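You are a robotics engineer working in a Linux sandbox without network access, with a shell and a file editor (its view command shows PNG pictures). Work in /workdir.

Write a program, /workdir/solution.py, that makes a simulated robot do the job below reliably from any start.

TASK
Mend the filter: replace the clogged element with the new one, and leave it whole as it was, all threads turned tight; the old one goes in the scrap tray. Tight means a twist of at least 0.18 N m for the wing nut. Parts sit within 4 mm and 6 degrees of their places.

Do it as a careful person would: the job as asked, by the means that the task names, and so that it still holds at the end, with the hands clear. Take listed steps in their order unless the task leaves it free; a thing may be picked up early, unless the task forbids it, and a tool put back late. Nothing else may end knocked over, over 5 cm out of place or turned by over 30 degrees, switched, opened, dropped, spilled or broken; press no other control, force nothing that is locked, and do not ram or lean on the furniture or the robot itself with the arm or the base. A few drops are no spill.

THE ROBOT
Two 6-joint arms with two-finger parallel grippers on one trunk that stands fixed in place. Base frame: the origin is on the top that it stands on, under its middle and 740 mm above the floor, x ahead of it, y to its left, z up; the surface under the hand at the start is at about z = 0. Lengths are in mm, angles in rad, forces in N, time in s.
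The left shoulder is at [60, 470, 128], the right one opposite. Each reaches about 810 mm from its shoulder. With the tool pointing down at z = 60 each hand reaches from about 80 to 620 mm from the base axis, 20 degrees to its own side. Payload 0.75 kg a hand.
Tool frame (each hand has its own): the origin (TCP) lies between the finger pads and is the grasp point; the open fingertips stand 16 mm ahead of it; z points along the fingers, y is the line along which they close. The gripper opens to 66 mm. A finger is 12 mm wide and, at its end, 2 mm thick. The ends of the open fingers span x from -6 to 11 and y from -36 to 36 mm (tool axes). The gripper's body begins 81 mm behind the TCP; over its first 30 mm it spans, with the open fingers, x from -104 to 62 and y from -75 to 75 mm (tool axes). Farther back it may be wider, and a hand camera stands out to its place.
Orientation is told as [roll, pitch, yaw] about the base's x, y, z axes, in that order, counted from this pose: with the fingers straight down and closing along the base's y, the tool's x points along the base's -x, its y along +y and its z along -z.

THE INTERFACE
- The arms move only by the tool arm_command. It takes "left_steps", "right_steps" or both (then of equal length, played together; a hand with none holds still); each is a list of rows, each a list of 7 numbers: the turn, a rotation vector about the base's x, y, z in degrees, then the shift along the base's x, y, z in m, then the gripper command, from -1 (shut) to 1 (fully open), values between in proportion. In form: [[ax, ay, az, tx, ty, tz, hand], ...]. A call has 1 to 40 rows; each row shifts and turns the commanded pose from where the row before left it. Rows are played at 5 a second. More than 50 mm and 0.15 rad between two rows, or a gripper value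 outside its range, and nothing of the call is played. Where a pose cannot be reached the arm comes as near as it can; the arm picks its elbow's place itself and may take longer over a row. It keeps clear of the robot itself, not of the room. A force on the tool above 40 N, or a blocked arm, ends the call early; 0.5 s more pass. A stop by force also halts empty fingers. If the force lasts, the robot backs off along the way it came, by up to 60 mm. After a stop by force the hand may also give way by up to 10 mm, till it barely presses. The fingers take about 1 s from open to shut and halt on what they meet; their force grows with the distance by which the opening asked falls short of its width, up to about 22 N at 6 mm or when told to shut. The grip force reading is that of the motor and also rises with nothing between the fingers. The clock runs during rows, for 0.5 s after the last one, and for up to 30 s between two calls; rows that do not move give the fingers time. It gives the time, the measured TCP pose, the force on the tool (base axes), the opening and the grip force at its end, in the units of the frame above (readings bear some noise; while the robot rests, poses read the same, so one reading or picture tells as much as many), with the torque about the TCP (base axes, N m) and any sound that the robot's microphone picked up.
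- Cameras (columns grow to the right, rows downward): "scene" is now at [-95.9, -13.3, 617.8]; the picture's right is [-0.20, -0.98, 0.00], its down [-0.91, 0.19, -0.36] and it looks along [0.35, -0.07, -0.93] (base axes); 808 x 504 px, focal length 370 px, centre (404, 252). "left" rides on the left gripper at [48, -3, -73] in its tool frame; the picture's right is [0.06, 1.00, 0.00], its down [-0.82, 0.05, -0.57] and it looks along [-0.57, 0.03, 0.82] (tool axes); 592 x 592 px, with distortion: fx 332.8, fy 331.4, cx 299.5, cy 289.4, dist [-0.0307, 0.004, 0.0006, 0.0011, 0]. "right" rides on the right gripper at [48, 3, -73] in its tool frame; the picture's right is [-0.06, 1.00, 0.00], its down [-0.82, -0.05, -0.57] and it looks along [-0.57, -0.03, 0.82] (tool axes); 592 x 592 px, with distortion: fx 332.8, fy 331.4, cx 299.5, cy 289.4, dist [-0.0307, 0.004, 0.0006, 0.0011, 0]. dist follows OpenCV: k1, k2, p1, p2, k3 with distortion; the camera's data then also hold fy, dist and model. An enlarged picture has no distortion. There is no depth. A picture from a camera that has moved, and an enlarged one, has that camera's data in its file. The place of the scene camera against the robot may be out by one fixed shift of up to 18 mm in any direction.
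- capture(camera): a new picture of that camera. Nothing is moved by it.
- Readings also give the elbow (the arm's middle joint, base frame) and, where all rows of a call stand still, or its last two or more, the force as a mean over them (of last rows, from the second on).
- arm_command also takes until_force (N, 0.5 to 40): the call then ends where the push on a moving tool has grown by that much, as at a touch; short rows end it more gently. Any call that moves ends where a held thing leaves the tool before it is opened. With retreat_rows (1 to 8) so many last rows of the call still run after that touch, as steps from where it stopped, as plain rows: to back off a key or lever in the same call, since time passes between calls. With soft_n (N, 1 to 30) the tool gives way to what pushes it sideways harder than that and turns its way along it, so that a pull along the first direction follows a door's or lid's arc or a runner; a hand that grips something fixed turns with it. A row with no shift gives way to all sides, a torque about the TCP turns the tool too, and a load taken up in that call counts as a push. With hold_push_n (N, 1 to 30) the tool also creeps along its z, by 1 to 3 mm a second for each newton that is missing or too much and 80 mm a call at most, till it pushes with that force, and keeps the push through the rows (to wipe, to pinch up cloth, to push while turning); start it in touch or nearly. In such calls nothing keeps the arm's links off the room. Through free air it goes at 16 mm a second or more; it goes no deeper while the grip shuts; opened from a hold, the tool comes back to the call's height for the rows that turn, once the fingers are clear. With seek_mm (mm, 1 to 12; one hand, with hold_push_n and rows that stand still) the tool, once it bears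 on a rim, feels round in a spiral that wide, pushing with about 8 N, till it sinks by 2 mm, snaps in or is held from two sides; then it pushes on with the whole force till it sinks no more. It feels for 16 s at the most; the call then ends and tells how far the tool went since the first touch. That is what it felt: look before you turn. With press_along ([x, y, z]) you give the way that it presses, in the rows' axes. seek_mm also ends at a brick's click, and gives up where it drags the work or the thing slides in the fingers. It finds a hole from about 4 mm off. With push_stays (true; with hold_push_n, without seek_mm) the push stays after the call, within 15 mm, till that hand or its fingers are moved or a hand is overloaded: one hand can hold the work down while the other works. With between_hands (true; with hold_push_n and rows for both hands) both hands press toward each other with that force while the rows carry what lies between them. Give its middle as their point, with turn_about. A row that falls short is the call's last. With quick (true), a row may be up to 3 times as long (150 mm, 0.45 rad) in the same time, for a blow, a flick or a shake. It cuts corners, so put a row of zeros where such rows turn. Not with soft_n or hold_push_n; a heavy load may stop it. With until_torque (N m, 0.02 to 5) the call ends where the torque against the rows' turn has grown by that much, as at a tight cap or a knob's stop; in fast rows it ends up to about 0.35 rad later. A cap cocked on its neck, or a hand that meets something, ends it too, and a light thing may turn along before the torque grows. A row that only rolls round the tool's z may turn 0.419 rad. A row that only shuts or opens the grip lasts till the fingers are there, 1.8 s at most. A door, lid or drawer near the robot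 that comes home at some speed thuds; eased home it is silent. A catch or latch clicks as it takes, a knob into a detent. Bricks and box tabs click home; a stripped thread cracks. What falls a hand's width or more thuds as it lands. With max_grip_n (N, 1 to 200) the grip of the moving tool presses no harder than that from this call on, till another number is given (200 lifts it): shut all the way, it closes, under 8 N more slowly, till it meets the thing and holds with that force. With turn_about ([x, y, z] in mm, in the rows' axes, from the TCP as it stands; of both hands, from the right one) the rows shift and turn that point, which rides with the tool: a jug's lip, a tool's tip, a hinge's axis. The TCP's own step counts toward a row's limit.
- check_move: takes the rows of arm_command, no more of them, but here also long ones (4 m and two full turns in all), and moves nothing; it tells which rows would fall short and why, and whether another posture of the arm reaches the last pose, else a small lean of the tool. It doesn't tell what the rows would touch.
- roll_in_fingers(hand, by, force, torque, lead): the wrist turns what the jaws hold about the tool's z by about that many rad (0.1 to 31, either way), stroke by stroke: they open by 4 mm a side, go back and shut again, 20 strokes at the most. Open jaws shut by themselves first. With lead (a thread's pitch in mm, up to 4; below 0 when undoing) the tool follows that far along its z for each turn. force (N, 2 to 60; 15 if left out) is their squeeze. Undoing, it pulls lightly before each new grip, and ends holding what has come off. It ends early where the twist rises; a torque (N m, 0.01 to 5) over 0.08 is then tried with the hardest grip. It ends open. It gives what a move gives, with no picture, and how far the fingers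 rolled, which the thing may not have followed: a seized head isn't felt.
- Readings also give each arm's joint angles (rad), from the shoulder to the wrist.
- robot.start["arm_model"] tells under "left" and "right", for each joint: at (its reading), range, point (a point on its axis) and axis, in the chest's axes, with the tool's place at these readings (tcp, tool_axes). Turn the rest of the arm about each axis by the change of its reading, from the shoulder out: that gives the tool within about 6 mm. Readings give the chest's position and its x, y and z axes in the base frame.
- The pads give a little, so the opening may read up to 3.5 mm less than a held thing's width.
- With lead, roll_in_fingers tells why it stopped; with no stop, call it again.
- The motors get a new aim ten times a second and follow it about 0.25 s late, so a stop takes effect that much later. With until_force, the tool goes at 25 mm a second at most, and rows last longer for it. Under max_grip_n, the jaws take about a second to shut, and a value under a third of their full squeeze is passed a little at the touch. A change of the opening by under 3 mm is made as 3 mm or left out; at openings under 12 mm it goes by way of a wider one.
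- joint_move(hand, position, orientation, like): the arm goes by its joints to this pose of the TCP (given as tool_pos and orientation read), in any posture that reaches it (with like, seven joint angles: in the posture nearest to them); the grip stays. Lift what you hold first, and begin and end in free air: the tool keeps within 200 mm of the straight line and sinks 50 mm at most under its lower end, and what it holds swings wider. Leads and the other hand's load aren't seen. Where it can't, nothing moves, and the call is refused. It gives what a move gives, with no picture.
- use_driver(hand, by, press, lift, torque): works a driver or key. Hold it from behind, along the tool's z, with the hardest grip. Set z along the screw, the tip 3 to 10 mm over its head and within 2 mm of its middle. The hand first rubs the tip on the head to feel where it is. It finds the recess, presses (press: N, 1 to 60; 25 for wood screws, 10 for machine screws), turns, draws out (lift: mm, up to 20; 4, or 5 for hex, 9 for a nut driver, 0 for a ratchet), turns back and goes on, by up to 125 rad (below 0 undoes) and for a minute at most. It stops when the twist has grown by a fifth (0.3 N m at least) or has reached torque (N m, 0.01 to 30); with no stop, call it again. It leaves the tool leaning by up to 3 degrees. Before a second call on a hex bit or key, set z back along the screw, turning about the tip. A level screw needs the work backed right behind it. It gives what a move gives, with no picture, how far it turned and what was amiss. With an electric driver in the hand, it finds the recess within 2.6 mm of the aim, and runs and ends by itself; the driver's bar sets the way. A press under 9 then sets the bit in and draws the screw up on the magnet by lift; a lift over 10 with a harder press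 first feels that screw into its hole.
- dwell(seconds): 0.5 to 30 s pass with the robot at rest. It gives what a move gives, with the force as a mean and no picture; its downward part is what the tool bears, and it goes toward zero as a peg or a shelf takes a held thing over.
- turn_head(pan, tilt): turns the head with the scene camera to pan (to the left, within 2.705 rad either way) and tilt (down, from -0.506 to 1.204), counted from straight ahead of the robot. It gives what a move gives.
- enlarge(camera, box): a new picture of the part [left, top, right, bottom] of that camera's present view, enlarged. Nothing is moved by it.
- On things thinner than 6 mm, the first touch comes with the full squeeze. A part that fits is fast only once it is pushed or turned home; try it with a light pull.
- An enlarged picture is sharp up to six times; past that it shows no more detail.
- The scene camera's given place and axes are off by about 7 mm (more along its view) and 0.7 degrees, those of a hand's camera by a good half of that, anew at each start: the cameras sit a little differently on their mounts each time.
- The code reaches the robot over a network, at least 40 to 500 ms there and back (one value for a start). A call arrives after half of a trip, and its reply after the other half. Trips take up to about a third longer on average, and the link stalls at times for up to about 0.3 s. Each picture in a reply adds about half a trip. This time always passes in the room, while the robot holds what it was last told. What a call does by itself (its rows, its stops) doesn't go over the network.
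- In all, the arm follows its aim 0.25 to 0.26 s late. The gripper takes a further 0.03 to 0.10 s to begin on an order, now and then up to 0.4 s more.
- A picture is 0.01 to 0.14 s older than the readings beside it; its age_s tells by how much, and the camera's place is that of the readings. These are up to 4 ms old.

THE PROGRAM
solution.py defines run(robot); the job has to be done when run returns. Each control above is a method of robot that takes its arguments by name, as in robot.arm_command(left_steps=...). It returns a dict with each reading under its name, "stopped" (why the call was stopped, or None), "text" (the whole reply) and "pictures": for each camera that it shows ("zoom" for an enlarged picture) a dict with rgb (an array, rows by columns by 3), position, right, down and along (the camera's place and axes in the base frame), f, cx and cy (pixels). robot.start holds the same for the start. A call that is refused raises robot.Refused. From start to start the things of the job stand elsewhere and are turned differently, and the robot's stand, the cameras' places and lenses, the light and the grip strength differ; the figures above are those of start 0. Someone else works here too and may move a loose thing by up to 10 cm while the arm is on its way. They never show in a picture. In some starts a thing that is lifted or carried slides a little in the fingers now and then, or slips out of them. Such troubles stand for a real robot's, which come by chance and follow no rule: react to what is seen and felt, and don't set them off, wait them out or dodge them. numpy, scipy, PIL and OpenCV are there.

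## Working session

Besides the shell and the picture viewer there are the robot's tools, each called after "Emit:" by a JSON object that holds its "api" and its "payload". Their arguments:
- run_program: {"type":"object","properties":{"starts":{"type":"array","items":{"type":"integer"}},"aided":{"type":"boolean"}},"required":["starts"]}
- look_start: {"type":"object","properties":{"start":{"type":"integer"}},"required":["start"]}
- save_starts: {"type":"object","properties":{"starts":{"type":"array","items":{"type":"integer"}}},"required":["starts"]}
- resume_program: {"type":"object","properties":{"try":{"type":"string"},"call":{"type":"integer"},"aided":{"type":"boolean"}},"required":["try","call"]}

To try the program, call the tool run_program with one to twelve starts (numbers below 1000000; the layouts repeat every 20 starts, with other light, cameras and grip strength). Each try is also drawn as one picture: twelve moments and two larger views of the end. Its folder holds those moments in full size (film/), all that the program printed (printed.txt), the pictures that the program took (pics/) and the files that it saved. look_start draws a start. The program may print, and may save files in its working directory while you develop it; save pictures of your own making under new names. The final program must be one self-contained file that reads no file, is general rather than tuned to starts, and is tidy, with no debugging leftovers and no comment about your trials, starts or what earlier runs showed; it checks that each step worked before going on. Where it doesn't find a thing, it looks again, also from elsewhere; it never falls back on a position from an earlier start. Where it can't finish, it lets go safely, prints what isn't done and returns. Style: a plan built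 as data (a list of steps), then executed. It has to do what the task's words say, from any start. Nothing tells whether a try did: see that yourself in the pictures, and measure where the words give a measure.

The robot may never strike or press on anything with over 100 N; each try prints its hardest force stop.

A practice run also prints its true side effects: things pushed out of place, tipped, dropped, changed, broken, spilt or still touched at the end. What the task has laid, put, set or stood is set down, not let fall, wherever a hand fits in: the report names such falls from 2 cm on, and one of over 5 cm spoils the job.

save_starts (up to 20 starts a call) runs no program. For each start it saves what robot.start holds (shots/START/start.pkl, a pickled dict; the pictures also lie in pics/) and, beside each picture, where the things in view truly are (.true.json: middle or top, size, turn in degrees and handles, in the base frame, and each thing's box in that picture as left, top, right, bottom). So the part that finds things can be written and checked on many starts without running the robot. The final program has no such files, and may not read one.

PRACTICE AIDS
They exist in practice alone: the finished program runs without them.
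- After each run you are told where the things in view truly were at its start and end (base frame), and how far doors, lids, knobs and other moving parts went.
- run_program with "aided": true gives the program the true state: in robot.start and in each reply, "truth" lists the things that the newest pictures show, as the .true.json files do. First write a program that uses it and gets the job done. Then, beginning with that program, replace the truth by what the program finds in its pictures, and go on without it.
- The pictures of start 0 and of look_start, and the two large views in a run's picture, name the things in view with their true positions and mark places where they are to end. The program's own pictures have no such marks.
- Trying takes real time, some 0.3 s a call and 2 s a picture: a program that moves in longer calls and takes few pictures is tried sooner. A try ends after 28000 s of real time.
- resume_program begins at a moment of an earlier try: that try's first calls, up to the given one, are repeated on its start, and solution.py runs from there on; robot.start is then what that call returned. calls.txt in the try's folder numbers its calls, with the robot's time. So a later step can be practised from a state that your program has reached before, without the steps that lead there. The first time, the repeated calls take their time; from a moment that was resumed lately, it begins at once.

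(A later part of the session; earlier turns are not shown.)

Emit:
{"api": "run_program", "payload": {"starts": [3,16,7,24,2,10,13,6,19,14,25,31], "aided": true}}

```text
start 3: the program ran to its end; ended at 1183 s after 764 calls; force stops 0; side effects: none; picture: runs/022_start3/film.png
truly, at the start (base frame, mm): new element middle [151.0, -200.0, 33.0], turned -95.0 degrees; filter cover middle [150.0, 0.0, 110.0], turned -90.0 degrees; wing nut middle [150.0, 0.0, 156.0], turned -90.0 degrees; scrap tray top [150.0, 270.0, 4.0], turned -90.0 degrees; diesel filter leaflet middle [374.0, 65.0, 133.0], turned -80.0 degrees; scrap tray middle [150.0, 270.0, 15.0], turned -90.0 degrees
truly, at the end (base frame, mm): filter cover middle [150.0, 0.0, 110.0], turned -90.0 degrees; wing nut middle [150.0, 0.0, 156.0], turned 94.0 degrees; clogged element middle [154.0, 269.0, 37.0], turned -89.0 degrees; scrap tray top [150.0, 271.0, 4.0], turned -90.0 degrees; scrap tray middle [150.0, 271.0, 15.0], turned -90.0 degrees; spray can middle [460.0, 560.0, 100.0], turned -90.0 degrees; fuel filter box middle [470.0, -455.0, 45.0], turned -93.0 degrees; fuel filter box middle [460.0, -550.0, 45.0], turned -85.0 degrees
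[166] ! DROP wing nut from [129.   87.1 188.1]
[168]   the wing nut has slipped out of the fingers
[268] ! DROP spring from [164.3 170.8 213.6]
[270]   the spring has slipped out of the fingers
[455]   the wing nut is not where it was
[577]   the wing nut has slipped out of the fingers
[620]   the wing nut has slipped out of the fingers
[759] ! twist_home True M 0.53 friction 0.12
[764] Done: the filter is mended.
[764] END calls 764 sim 1183.0 real 1174 cpu 119

start 16: the program ran to its end; ended at 469 s after 338 calls; force stops 0; side effects: df clogged was dropped, not set down; picture: runs/022_start16/film.png
truly, at the start (base frame, mm): new element middle [190.0, -188.0, 33.0], turned -71.0 degrees; filter cover middle [350.0, -50.0, 110.0], turned -90.0 degrees; wing nut middle [350.0, -50.0, 156.0], turned -90.0 degrees; scrap tray top [350.0, 220.0, 4.0], turned -90.0 degrees; scrap tray middle [350.0, 220.0, 15.0], turned -90.0 degrees; diesel filter leaflet middle [563.0, -16.0, 133.0], turned -89.0 degrees
truly, at the end (base frame, mm): new element middle [188.0, -192.0, 33.0], turned -71.0 degrees; hold-down spring middle [178.0, -85.0, 8.0], turned -73.0 degrees; filter cover middle [474.0, -201.0, 37.0], turned -45.0 degrees; wing nut middle [236.0, -90.0, 12.0], turned -160.0 degrees; clogged element middle [424.0, -14.0, 31.0], turned -125.0 degrees; scrap tray top [350.0, 220.0, 4.0], turned -90.0 degrees; scrap tray middle [350.0, 220.0, 15.0], turned -90.0 degrees
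[131] ! DROP wing nut from [ 187.5 -168.6  206.2]
[133]   the wing nut has slipped out of the fingers
[155] ! DROP cover from [ 424.2 -149.8  194.3]
[157]   the cover has slipped out of the fingers
[252] ! DROP spring from [142.8 -96.1  98.2]
[254]   the spring has slipped out of the fingers
[278] ! DROP clogged element from [399.8 124.4 156.1]
[280]   the clogged element has slipped out of the fingers
[290]   the clogged element is out of reach
[296]   the clogged element is out of reach
[302]   the clogged element is out of reach
[308]   the clogged element is out of reach
[314]   the clogged element is out of reach
[320]   the clogged element is out of reach
[326]   the clogged element is out of reach
[332]   the clogged element is out of reach
[338]   the clogged element is out of reach
[338] Not done: put the clogged element in the scrap tray; fit the new element; put the spring back; put the cover back; put the wing nut on; tighten the wing nut; take the hands clear
[338] END calls 338 sim 444.1 real 500 cpu 51

start 7: the program ran to its end; ended at 1561 s after 999 calls; force stops 0; side effects: none; picture: runs/022_start7/film.png
truly, at the start (base frame, mm): new element middle [81.0, -256.0, 33.0], turned 36.0 degrees; filter cover middle [200.0, 0.0, 110.0], turned -90.0 degrees; wing nut middle [200.0, 0.0, 156.0], turned -90.0 degrees; scrap tray top [200.0, 270.0, 4.0], turned -90.0 degrees; diesel filter leaflet middle [390.0, -93.0, 133.0], turned -79.0 degrees; scrap tray middle [200.0, 270.0, 15.0], turned -90.0 degrees
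truly, at the end (base frame, mm): new element middle [200.0, 2.0, 73.0], turned 19.0 degrees; filter cover middle [203.0, -18.0, 132.0], turned -96.0 degrees; wing nut middle [189.0, -268.0, 12.0], turned -120.0 degrees; clogged element middle [204.0, 269.0, 37.0], turned 93.0 degrees; scrap tray top [200.0, 270.0, 4.0], turned -90.0 degrees; scrap tray middle [200.0, 270.0, 15.0], turned -90.0 degrees; fuel filter box middle [520.0, -455.0, 45.0], turned -93.0 degrees; spray can middle [510.0, 560.0, 100.0], turned -90.0 degrees; fuel filter box middle [510.0, -550.0, 45.0], turned -85.0 degrees
[126] ! DROP wing nut from [70.8 85.1 99.6]
[128]   the wing nut has slipped out of the fingers
[251] ! DROP cover from [ 16.6 145.9 118. ]
[253]   the cover has slipped out of the fingers
[295] ! DROP clogged element from [287.3 105.5 193.7]
[297]   the clogged element has slipped out of the fingers
[405]   the spring is not where it was
[499]   the hand met something on its way
[500]   the hand met something on its way
[501]   the hand met something on its way
[547]   the wing nut does not go down over the stud
[592]   the wing nut does not go down over the stud
[644]   the wing nut does not go down over the stud
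[648]   the hand met something on its way
[649]   the wing nut has slipped out of the fingers
[774]   the wing nut has slipped out of the fingers
[987]   the wing nut does not go down over the stud
[987] Not done: put the wing nut on; tighten the wing nut; take the hands clear
[999] END calls 999 sim 1561.2 real 1893 cpu 171

start 24: the program ran to its end; ended at 916 s after 576 calls; force stops 0; side effects: none; picture: runs/022_start24/film.png
truly, at the start (base frame, mm): new element middle [105.0, -48.0, 33.0], turned 96.0 degrees; filter cover middle [250.0, 0.0, 110.0], turned -90.0 degrees; wing nut middle [250.0, 0.0, 156.0], turned -90.0 degrees; scrap tray top [250.0, 270.0, 4.0], turned -90.0 degrees; scrap tray middle [250.0, 270.0, 15.0], turned -90.0 degrees; fuel filter box middle [570.0, -455.0, 45.0], turned -93.0 degrees; fuel filter box middle [560.0, -550.0, 45.0], turned -85.0 degrees; diesel filter leaflet middle [468.0, -83.0, 133.0], turned -102.0 degrees
truly, at the end (base frame, mm): filter cover middle [250.0, 0.0, 110.0], turned -93.0 degrees; wing nut middle [95.0, 61.0, 8.0], turned -59.0 degrees; clogged element middle [252.0, 267.0, 37.0], turned -62.0 degrees; scrap tray top [250.0, 270.0, 4.0], turned -90.0 degrees; scrap tray middle [250.0, 270.0, 15.0], turned -90.0 degrees
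[226]   the wing nut does not come free
[266] ! DROP wing nut from [233.4 -45.7 174.2]
[268]   the wing nut has slipped out of the fingers
[307] ! DROP spring from [120.2  80.5 182.4]
[309]   the spring has slipped out of the fingers
[349] ! DROP new element from [159.5  16.5 138.1]
[351]   the new element has slipped out of the fingers
[527]   the wing nut did not come down on its place
[531]   the wing nut did not come down on its place
[535]   the wing nut did not come down on its place
[539]   the wing nut did not come down on its place
[543]   the wing nut did not come down on its place
[547]   the wing nut did not come down on its place
[551]   the wing nut did not come down on its place
[555]   the wing nut did not come down on its place
[559]   the wing nut did not come down on its place
[563]   the wing nut did not come down on its place
[563] Not done: put the wing nut on; tighten the wing nut; take the hands clear
[567]   the wing nut did not come down on its place
[570]   the hand met something on its way
[571]   the wing nut has slipped out of the fingers
[576] END calls 576 sim 916.3 real 778 cpu 47

start 2: the program ran to its end; ended at 1072 s after 728 calls; force stops 3, the hardest at 50 N; side effects: none; picture: runs/022_start2/film.png
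truly, at the start (base frame, mm): new element middle [194.0, -181.0, 33.0], turned -36.0 degrees; filter cover middle [250.0, 100.0, 110.0], turned -90.0 degrees; wing nut middle [250.0, 100.0, 156.0], turned -90.0 degrees; scrap tray top [250.0, 370.0, 4.0], turned -90.0 degrees; scrap tray middle [250.0, 370.0, 15.0], turned -90.0 degrees; fuel filter box middle [560.0, -450.0, 45.0], turned -85.0 degrees; fuel filter box middle [570.0, -355.0, 45.0], turned -93.0 degrees; diesel filter leaflet middle [452.0, 42.0, 133.0], turned -80.0 degrees
truly, at the end (base frame, mm): new element middle [250.0, 100.0, 73.0], turned 0.0 degrees; hold-down spring middle [520.0, -365.0, 8.0], turned 63.0 degrees; filter cover middle [19.0, 319.0, 37.0], turned 136.0 degrees; wing nut middle [205.0, 113.0, 15.0], turned -122.0 degrees; clogged element middle [243.0, 366.0, 37.0], turned -59.0 degrees; scrap tray top [239.0, 368.0, 4.0], turned -95.0 degrees; scrap tray middle [239.0, 368.0, 15.0], turned -95.0 degrees
[123] ! DROP wing nut from [161.4  79.3 184.1]
[125]   the wing nut has slipped out of the fingers
[251] ! DROP cover from [ 61.  215.2 216.2]
[253]   the cover has slipped out of the fingers
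[357] ! DROP spring from [182.2 182.4 189.2]
[359]   the spring has slipped out of the fingers
[402]   the new element has slipped out of the fingers
[512]   the hand met something on its way
[518]   the hand met something on its way
[524]   the hand met something on its way
[536]   the spring is not where it was
[669]   the spring did not come down on its place
[673]   the spring did not come down on its place
[677]   the spring did not come down on its place
[681]   the spring did not come down on its place
[685]   the spring did not come down on its place
[689]   the spring did not come down on its place
[689] Not done: put the spring back; put the cover back; put the wing nut on; tighten the wing nut; take the hands clear
[693]   the spring did not come down on its place
[697]   the spring did not come down on its place
[701]   the spring did not come down on its place
[705]   the spring did not come down on its place
[709]   the spring did not come down on its place
[713]   the spring did not come down on its place
[717]   the spring did not come down on its place
[727]   the spring is not where it was
[728] END calls 728 sim 1072.2 real 1150 cpu 149

start 10: the program ran to its end; ended at 1368 s after 1016 calls; force stops 3, the hardest at 66 N; side effects: df clogged was dropped, not set down; picture: runs/022_start10/film.png
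truly, at the start (base frame, mm): new element middle [274.0, -215.0, 33.0], turned 24.0 degrees; filter cover middle [250.0, -50.0, 110.0], turned -90.0 degrees; wing nut middle [250.0, -50.0, 156.0], turned -90.0 degrees; scrap tray top [250.0, 220.0, 4.0], turned -90.0 degrees; diesel filter leaflet middle [464.0, 16.0, 133.0], turned -86.0 degrees; scrap tray middle [250.0, 220.0, 15.0], turned -90.0 degrees
truly, at the end (base frame, mm): hold-down spring middle [250.0, -50.0, 114.0], turned -100.0 degrees; filter cover middle [250.0, -50.0, 110.0], turned -81.0 degrees; wing nut middle [250.0, -50.0, 156.0], turned -118.0 degrees; clogged element middle [243.0, 191.0, 31.0], turned 70.0 degrees; scrap tray middle [250.0, 220.0, 15.0], turned -90.0 degrees
[129] ! DROP wing nut from [ 67.4 -30.9 193.9]
[131]   the wing nut has slipped out of the fingers
[226] ! DROP cover from [ 214.1 -290.6  220.1]
[228]   the cover has slipped out of the fingers
[275] ! DROP clogged element from [206.6 261.1  90.6]
[277]   the clogged element has slipped out of the fingers
[338]   the clogged element is not where it was
[419]   the clogged element is not where it was
[499]   the clogged element is not where it was
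[578]   the hand met something on its way
[584]   the hand met something on its way
[589]   the hand met something on its way
[593]   the clogged element is out of reach
[680] ! DROP new element from [ 185.3 -115.6  188.5]
[682]   the new element has slipped out of the fingers
[1011] ! twist_home True M 0.59 friction 0.12
[1016] Done: the filter is mended.
[1016] END calls 1016 sim 1367.9 real 1393 cpu 126

start 13: the program ran to its end; ended at 922 s after 576 calls; force stops 16, the hardest at 56 N; side effects: none; picture: runs/022_start13/film.png
truly, at the start (base frame, mm): new element middle [160.0, -169.0, 33.0], turned -84.0 degrees; filter cover middle [300.0, -100.0, 110.0], turned -90.0 degrees; wing nut middle [300.0, -100.0, 156.0], turned -90.0 degrees; scrap tray top [300.0, 170.0, 4.0], turned -90.0 degrees; diesel filter leaflet middle [524.0, -84.0, 133.0], turned -101.0 degrees; spray can middle [610.0, 460.0, 100.0], turned -90.0 degrees; scrap tray middle [300.0, 170.0, 15.0], turned -90.0 degrees
truly, at the end (base frame, mm): 
[136] ! DROP wing nut from [ 392.6 -169.8  198. ]
[138]   the wing nut has slipped out of the fingers
[234] ! DROP cover from [ 160.3 -345.9  124.6]
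[236]   the cover has slipped out of the fingers
[276] ! DROP spring from [213.5  45.3 199.3]
[278]   the spring has slipped out of the fingers
[331]   the new element is not where it was
[346] ! DROP new element from [158.3 -81.8 187.4]
[348]   the new element has slipped out of the fingers
[404]   the hand met something on its way
[419]   the hand met something on its way
[429]   the hand met something on its way
[453]   the fingers did not shut on the spring
[460]   the spring is not where it was
[471]   the hand met something on its way
[479]   the hand met something on its way
[505]   the hand met something on its way
[509]   the hand met something on its way
[513]   the hand met something on its way
[513] Not done: put the spring back; put the cover back; put the wing nut on; tighten the wing nut; take the hands clear
[517]   the hand met something on its way
[521]   the hand met something on its way
[528]   the hand met something on its way
[533]   the hand met something on its way
[537]   the hand met something on its way
[542]   the hand met something on its way
[547]   the hand met something on its way
[555]   the spring did not come down on its place
[563]   the spring did not come down on its place
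[571]   the spring did not come down on its place
[576] END calls 576 sim 922.4 real 893 cpu 81

start 6: the program ran to its end; ended at 891 s after 661 calls; force stops 3, the hardest at 63 N; side effects: df scrap was pushed out of place; df clogged was dropped, not set down; picture: runs/022_start6/film.png
truly, at the start (base frame, mm): new element middle [357.0, -138.0, 33.0], turned 122.0 degrees; filter cover middle [250.0, 50.0, 110.0], turned -90.0 degrees; wing nut middle [250.0, 50.0, 156.0], turned -90.0 degrees; scrap tray top [250.0, 320.0, 4.0], turned -90.0 degrees; scrap tray middle [250.0, 320.0, 15.0], turned -90.0 degrees; diesel filter leaflet middle [514.0, 73.0, 133.0], turned -89.0 degrees; fuel filter box middle [560.0, -500.0, 45.0], turned -85.0 degrees; fuel filter box middle [570.0, -405.0, 45.0], turned -93.0 degrees
truly, at the end (base frame, mm): new element middle [250.0, 49.0, 73.0], turned 143.0 degrees; hold-down spring middle [-41.0, 377.0, 14.0], turned 148.0 degrees; wing nut middle [78.0, 2.0, 12.0], turned -175.0 degrees; clogged element middle [148.0, -92.0, 37.0], turned -116.0 degrees; scrap tray top [151.0, -94.0, 4.0], turned 135.0 degrees
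[165] ! DROP wing nut from [137.5  52.4 180.4]
[167]   the wing nut has slipped out of the fingers
[186] ! DROP cover from [204.6   3.4 205.2]
[188]   the cover has slipped out of the fingers
[227] ! DROP spring from [191.6 256.5 110.4]
[229]   the spring has slipped out of the fingers
[267] ! DROP clogged element from [257.  382.9 145.2]
[269]   the clogged element has slipped out of the fingers
[354]   the hand met something on its way
[381]   there is no free place for the clogged element
[389]   there is no free place for the clogged element
[391]   the arm does not reach so far
[392]   the hand met something on its way
[408]   the clogged element lies otherwise than thought
[474] ! DROP new element from [ 300.2 -115.9  170.7]
[476]   the new element has slipped out of the fingers
[536]   the spring is not where it was
[618]   the hand met something on its way
[622]   the hand met something on its way
[636]   the hand met something on its way
[636]   the spring is out of reach
[637]   the hand met something on its way
[638]   the hand met something on its way
[639]   the hand met something on its way
[640]   the hand met something on its way
[641]   the hand met something on its way
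[641] Not done: put the spring back; put the cover back; put the wing nut on; tighten the wing nut; take the hands clear
[642]   the hand met something on its way
[643]   the hand met something on its way
[644]   the hand met something on its way
[645]   the hand met something on its way
[646]   the hand met something on its way
[647]   the hand met something on its way
[648]   the hand met something on its way
[649]   the hand met something on its way
[650]   the hand met something on its way
[651]   the hand met something on its way
[652]   the hand met something on its way
[653]   the hand met something on its way
[654]   the hand met something on its way
[655]   the hand met something on its way
[656]   the hand met something on its way
[657]   the hand met something on its way
[658]   the hand met something on its way
[659]   the hand met something on its way
[660]   the hand met something on its way
[661]   the hand met something on its way
[661] END calls 661 sim 891.0 real 857 cpu 74

start 19: the program ran to its end; ended at 863 s after 595 calls; force stops 8, the hardest at 44 N; side effects: none; picture: runs/022_start19/film.png
truly, at the start (base frame, mm): new element middle [154.0, -323.0, 33.0], turned -74.0 degrees; filter cover middle [200.0, 0.0, 110.0], turned -90.0 degrees; wing nut middle [200.0, 0.0, 156.0], turned -90.0 degrees; scrap tray top [200.0, 270.0, 4.0], turned -90.0 degrees; diesel filter leaflet middle [455.0, -123.0, 133.0], turned -90.0 degrees; scrap tray middle [200.0, 270.0, 15.0], turned -90.0 degrees
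truly, at the end (base frame, mm): new element middle [199.0, 1.0, 73.0], turned -59.0 degrees; hold-down spring middle [135.0, 15.0, 12.0], turned -76.0 degrees; filter cover middle [320.0, -124.0, 34.0], turned -125.0 degrees; wing nut middle [49.0, 129.0, 12.0], turned -73.0 degrees; clogged element middle [202.0, 269.0, 37.0], turned 14.0 degrees; scrap tray top [200.0, 270.0, 4.0], turned -90.0 degrees; scrap tray middle [200.0, 270.0, 15.0], turned -90.0 degrees; spray can middle [510.0, 560.0, 100.0], turned -90.0 degrees; fuel filter box middle [520.0, -455.0, 45.0], turned -93.0 degrees; fuel filter box middle [510.0, -550.0, 45.0], turned -85.0 degrees
[146] ! DROP cover from [ 285.9 -153.9  108.1]
[148]   the cover has slipped out of the fingers
[168] ! DROP spring from [106.   31.6 119.6]
[170]   the spring has slipped out of the fingers
[298] ! DROP clogged element from [262.5 175.5 114.2]
[300]   the clogged element has slipped out of the fingers
[470]   the fingers did not shut on the spring
[481]   the hand met something on its way
[498]   the fingers did not shut on the spring
[510]   the hand met something on its way
[529]   the fingers did not shut on the spring
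[542]   the hand met something on its way
[558]   the hand met something on its way
[570]   the hand met something on its way
[580]   the hand met something on its way
[593]   the hand met something on its way
[593] Not done: put the spring back; put the cover back; put the wing nut on; tighten the wing nut; take the hands clear
[595] END calls 595 sim 863.0 real 773 cpu 69

start 14: the program ran to its end; ended at 1546 s after 1419 calls; force stops 0; side effects: df spring on the floor; picture: runs/022_start14/film.png
truly, at the start (base frame, mm): new element middle [266.0, -226.0, 33.0], turned 0.0 degrees; filter cover middle [350.0, -50.0, 110.0], turned -90.0 degrees; wing nut middle [350.0, -50.0, 156.0], turned -90.0 degrees; scrap tray top [350.0, 220.0, 4.0], turned -90.0 degrees; scrap tray middle [350.0, 220.0, 15.0], turned -90.0 degrees; diesel filter leaflet middle [593.0, 45.0, 133.0], turned -87.0 degrees
truly, at the end (base frame, mm): new element middle [350.0, -49.0, 73.0], turned 80.0 degrees; filter cover middle [213.0, -89.0, 34.0], turned -167.0 degrees; wing nut middle [59.0, -27.0, 12.0], turned -101.0 degrees; clogged element middle [352.0, 217.0, 37.0], turned -76.0 degrees; scrap tray top [350.0, 220.0, 4.0], turned -90.0 degrees; scrap tray middle [350.0, 220.0, 15.0], turned -90.0 degrees
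[146] ! DROP wing nut from [ 279.1 -127.7  148.7]
[148]   the wing nut has slipped out of the fingers
[170] ! DROP cover from [ 266.  -219.4  194.8]
[172]   the cover has slipped out of the fingers
[190] ! DROP spring from [ 465.4 -172.6  179.4]
[192]   the spring has slipped out of the fingers
[284]   the spring is not to be seen
[375]   the spring is not to be seen
[499]   the new element is not where it was
[521] ! DROP new element from [ 413.4 -199.3  185.4]
[523]   the new element has slipped out of the fingers
[574]   the spring is not where it was
[665]   the spring is not to be seen
[758]   the spring is not to be seen
[849]   the spring is not to be seen
[942]   the spring is not to be seen
[1036]   the spring is not to be seen
[1132]   the spring is not to be seen
[1226]   the spring is not to be seen
[1322]   the spring is not to be seen
[1418]   the spring is not to be seen
[1418] Not done: put the spring back; put the cover back; put the wing nut on; tighten the wing nut; take the hands clear
[1419] END calls 1419 sim 1545.5 real 1638 cpu 198

start 25: the program ran to its end; ended at 1163 s after 874 calls; force stops 0; side effects: df clogged was dropped, not set down; picture: runs/022_start25/film.png
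truly, at the start (base frame, mm): new element middle [166.0, -89.0, 33.0], turned -88.0 degrees; filter cover middle [250.0, 0.0, 110.0], turned -90.0 degrees; wing nut middle [250.0, 0.0, 156.0], turned -90.0 degrees; scrap tray top [250.0, 270.0, 4.0], turned -90.0 degrees; diesel filter leaflet middle [415.0, -36.0, 133.0], turned -88.0 degrees; scrap tray middle [250.0, 270.0, 15.0], turned -90.0 degrees
truly, at the end (base frame, mm): new element middle [164.0, -92.0, 33.0], turned -88.0 degrees; hold-down spring middle [176.0, -57.0, 15.0], turned 150.0 degrees; filter cover middle [72.0, 120.0, 34.0], turned -107.0 degrees; wing nut middle [142.0, -302.0, 9.0], turned -86.0 degrees; clogged element middle [233.0, 106.0, 27.0], turned -162.0 degrees; scrap tray top [250.0, 270.0, 4.0], turned -90.0 degrees; scrap tray middle [250.0, 270.0, 15.0], turned -90.0 degrees
[126] ! DROP wing nut from [ 141.6 -215.1  112.2]
[128]   the wing nut has slipped out of the fingers
[267] ! DROP spring from [207.1 -32.  194.9]
[269]   the spring has slipped out of the fingers
[294] ! DROP clogged element from [318.7 151.9 132.2]
[296]   the clogged element has slipped out of the fingers
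[362]   the clogged element is out of reach
[416]   the clogged element is out of reach
[481]   the clogged element is out of reach
[545]   the clogged element is out of reach
[614]   the clogged element is out of reach
[680]   the clogged element is out of reach
[744]   the clogged element is out of reach
[808]   the clogged element is out of reach
[873]   the clogged element is out of reach
[873] Not done: put the clogged element in the scrap tray; fit the new element; put the spring back; put the cover back; put the wing nut on; tighten the wing nut; take the hands clear
[874] END calls 874 sim 1163.3 real 1233 cpu 151

start 31: the program ran to its end; ended at 1812 s after 1491 calls; force stops 0; side effects: df clogged was dropped, not set down; picture: runs/022_start31/film.png
truly, at the start (base frame, mm): new element middle [105.0, -238.0, 33.0], turned 90.0 degrees; filter cover middle [200.0, 0.0, 110.0], turned -90.0 degrees; wing nut middle [200.0, 0.0, 156.0], turned -90.0 degrees; scrap tray top [200.0, 270.0, 4.0], turned -90.0 degrees; diesel filter leaflet middle [454.0, -115.0, 133.0], turned -92.0 degrees; scrap tray middle [200.0, 270.0, 15.0], turned -90.0 degrees
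truly, at the end (base frame, mm): hold-down spring middle [200.0, 0.0, 114.0], turned -103.0 degrees; filter cover middle [201.0, 0.0, 110.0], turned -90.0 degrees; wing nut middle [200.0, 0.0, 156.0], turned 9.0 degrees; clogged element middle [143.0, 206.0, 63.0], turned -33.0 degrees; scrap tray top [200.0, 270.0, 4.0], turned -90.0 degrees; scrap tray middle [200.0, 270.0, 15.0], turned -90.0 degrees; spray can middle [510.0, 560.0, 100.0], turned -90.0 degrees; fuel filter box middle [520.0, -455.0, 45.0], turned -93.0 degrees; fuel filter box middle [510.0, -550.0, 45.0], turned -85.0 degrees
[128] ! DROP wing nut from [  40.2 -145.5   96.8]
[130]   the wing nut has slipped out of the fingers
[191] ! DROP clogged element from [155.4 177.2 112.3]
[193]   the clogged element has slipped out of the fingers
[302]   the clogged element is not where it was
[408]   the clogged element is not where it was
[515]   the clogged element is not to be seen
[624]   the clogged element is not where it was
[736]   the clogged element is not to be seen
[845]   the clogged element is not to be seen
[955]   the clogged element is not where it was
[1063]   the clogged element is not to be seen
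[1188] ! DROP new element from [ 112.  -115.6   95.3]
[1190]   the new element has slipped out of the fingers
[1337]   the wing nut has slipped out of the fingers
[1349]   the wing nut is not where it was
[1486] ! twist_home True M 0.54 friction 0.10
[1491] Done: the filter is mended.
[1491] END calls 1491 sim 1811.5 real 1892 cpu 221
```

```bash
cd /workdir && ls && wc -l src/*.py && cat src/10_geom.py src/20_shapes.py
```

```text
dev
mk.sh
pics
runs
shots
solution.py
src
start0
tools
   84 src/10_geom.py
  107 src/20_shapes.py
  316 src/30_vision.py
  213 src/40_arm.py
  164 src/50_hand.py
  383 src/60_bench.py
  430 src/70_job.py
   43 src/90_main.py
 1740 total
import copy
from collections import namedtuple
from contextlib import suppress
from dataclasses import dataclass, field, replace
from functools import cached_property, lru_cache, partial

import cv2
import numpy as np
from scipy.ndimage import gaussian_filter1d, maximum_filter1d
from scipy.spatial import ConvexHull
from scipy.spatial.transform import Rotation

UP = np.array([0.0, 0.0, 1.0])
LEVEL = np.array([1.0, 1.0, 0.0])
FINGERS_DOWN = np.diag([-1.0, 1.0, -1.0])


# ---------------------------------------------------------------- geometry

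def rot(vector):
    return Rotation.from_rotvec(vector).as_matrix()


def rotvec(matrix):
    return Rotation.from_matrix(matrix).as_rotvec()


def unit(vector):
    return np.asarray(vector, float) / np.linalg.norm(vector)


def apart(a, b):
    """The distance between places as seen from above."""
    return np.linalg.norm(np.subtract(a, b)[..., :2], axis=-1)


def wrap(angle, period=2 * np.pi):
    return (angle + period / 2) % period - period / 2


def swing(a, b):
    """The smallest turn that lays direction a on direction b."""
    axis = np.cross(a, b)
    size = np.linalg.norm(axis)
    return rot(axis / size * np.arctan2(size, np.dot(a, b))) if size > 1e-9 else np.eye(3)


class Pose:
    """A rigid frame: axes R (as columns) and origin p."""

    def __init__(self, R=np.eye(3), p=(0, 0, 0)):
        self.R, self.p = np.array(R, float), np.array(p, float)

    def __matmul__(self, other):
        return Pose(self.R @ other.R, self.R @ other.p + self.p)

    def __call__(self, points):
        return np.asarray(points, float) @ self.R.T + self.p

    @property
    def inv(self):
        return Pose(self.R.T, -self.R.T @ self.p)

    @property
    def z(self):
        return self.R[:, 2]

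    @property
    def tilt(self):
        return np.degrees(np.arccos(np.clip(self.R[2, 2], -1, 1)))

    @property
    def yaw(self):
        return np.arctan2(-self.R[0, 1], self.R[1, 1])

    def shifted(self, shift):
        return Pose(self.R, self.p + shift)

    def turned(self, turn, about):
        return Pose(turn @ self.R, turn @ (self.p - about) + about)


def standing(place, yaw=0.0):
    return Pose(rot(UP * yaw), place)


# ---------------------------------------------------------------- shapes (mm; each stands on its own origin)

@dataclass(eq=False)
class Solid:
    """The convex hull of some points, in one colour.

    weight tells how far its outline is trusted; a round face with facing 1 or -1 shows only from above or below.
    """
    points: np.ndarray
    colour: str = ""
    weight: float = 1.0
    facing: int = 0

    @cached_property
    def planes(self):
        return np.unique(ConvexHull(self.points, qhull_options="QJ").equations.round(3), axis=0)

    def distance(self, points):
        """How far points are outside of it, at the least."""
        return (points @ self.planes[:, :3].T + self.planes[:, 3]).max(axis=-1)


def room_among(solids, points):
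    return np.min([solid.distance(points) for solid in solids], axis=0)


def lathe(*profile, sides=48, at=(0, 0)):
    angles = np.arange(sides) * 2 * np.pi / sides
    return np.array([[at[0] + r * np.cos(a), at[1] + r * np.sin(a), z] for r, z in profile for a in angles])


def block(xs, ys, zs):
    return np.array([[x, y, z] for x in xs for y in ys for z in zs], float)


def base_shape():
    solids = [Solid(block((-54.4, 54.4), (-74, 74), (0, PLATE_TOP)), "dark")]
    solids += [Solid(lathe((5.3, 10.5), sides=6, at=(x, y)), "light", 2) for x in (-43.4, 43.4) for y in (-63, 63)]
    for side in (-1, 1):
        port = Pose([[1, 0, 0], [0, 0, side], [0, -side, 0]], (0, 0, 53.7))
        solids += [Solid(port(lathe((4.8, 63), (4.8, 81.8), sides=24)), "yellow", 2),
                   Solid(port(lathe((8.5, 56), (8.5, 63), sides=6)), "yellow", 0),
                   Solid(block((-13.2, 13.2), (38 * side, 54.3 * side), (6, 65.9)), "light", 0.3)]
    return solids + [Solid(lathe((40.5, 30), (40.5, 75)), "light", 0), Solid(lathe((38, 77)), "dark"),
                     Solid(lathe((BOWL_RADIUS, 77), (BOWL_RADIUS, BOWL_RIM)), "light")]


def stud_shape(foot):
    return [Solid(lathe((5, foot), (4.5, STUD_TOP), sides=16), "stud", 0)] if foot < STUD_TOP else []


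def bores(radius, height, colour="bore"):
    return [Solid(lathe((radius, z), sides=24), colour, facing=facing) for z, facing in ((0, -1), (height, 1))]


def nut_shape():
    wing = ((6, 2), (6, 12), (13.5, 23.5), (20, 23.5), (21.8, 20.4), (19.1, 8.5))
    wings = [Solid(np.array([[x, side * y, z] for x in (-2, 2) for y, z in wing]), "brass") for side in (-1, 1)]
    return wings + [Solid(lathe((9, 0), (9, 12.2)), "brass")] + bores(4.1, 12.2)


def cover_shape():
    return [Solid(lathe((39, 0), (39, 45.8), (17, 52)), "paint"), Solid(lathe((16.5, 52), (16.5, 67)), "paint"),
            Solid(lathe((5.6, 68), sides=24), "black", 2, facing=1), Solid(lathe((33.5, 0)), "bore", 0.5, facing=-1)]


def spring_shape(coil_weight=0):
    lower, upper = lathe((14, 0), (14, 1.2)), lathe((14, 14.8), (14, 16))
    return [Solid(lower, "steel"), Solid(upper, "steel"), Solid(lathe((12.2, 1.5), (12.2, 14.5)), "coil", coil_weight),
            Solid(lower, "steel", facing=-1), Solid(upper, "steel", facing=1)] + bores(6.2, 16)


def element_shape(wall, cap, bore):
    return [Solid(lathe((27.5, 0), (27.5, 66)), wall), Solid(lathe((27.5, 0), (27.5, 1)), cap, facing=-1),
            Solid(lathe((27.5, 65), (27.5, 66)), cap, facing=1)] + bores(6.8, 66, bore)


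def finger_shape(opening):
    """The two fingers, in the tool's frame."""
    return [Solid(np.vstack([block((-2.5, 7.5), side * (opening / 2 + np.array([0, 2])), [16]),
                             block((-25.5, 15), side * (opening / 2 + np.array([8.4, 23])), [-25])]), "black")
            for side in (-1, 1)]


def placed(solids, pose, weight=1.0):
    return [replace(solid, points=pose(solid.points), weight=solid.weight * weight) for solid in solids]


def all_points(solids):
    return np.vstack([solid.points for solid in solids])


STUD_TOP, BOWL_RIM, BOWL_RADIUS, PLATE_TOP, TRAY_FLOOR = 158.0, 82.5, 32.5, 6.6, 4.0
BASE = base_shape()
TRAY = [Solid(np.vstack([block((-66, 66), (-71, 71), [0]), block((-70, 70), (-75, 75), [30])]), "red")]
TRAY_WALLS = [block(xs, ys, (0, 30)) for side in (-1, 1)
              for xs, ys in (((63 * side, 70 * side), (-75, 75)), ((-70, 70), (68 * side, 75 * side)))]
FILTER_ENVELOPES = [BASE[0].points, block((-14, 14), (-82, 82), (0, 66)), lathe((41, 0), (41, 77), sides=12),
                    lathe((7, 0), (7, STUD_TOP), sides=8)]
LEAFLET = [Solid(np.vstack([block((-96, -94), (-210, 210), [0]), block((54, 56), (-210, 210), [259])]), "paper")]
LEAFLET_FRAME = np.vstack([LEAFLET[0].points, block([96], (-210, 210), [0])])
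BEHIND_LEAFLET = Solid(np.vstack([LEAFLET[0].points, block([700], (-210, 210), (0, 259))]))
MAST = np.vstack([lathe((30, 0), sides=8), lathe((30, 570), sides=8, at=(-120, 0))])
MAST_FOOT = [Solid(lathe((62, 0), (62, 15), sides=16), "light")]
ARM_FOOT = lathe((80, 0), (60, 190), sides=12)
```

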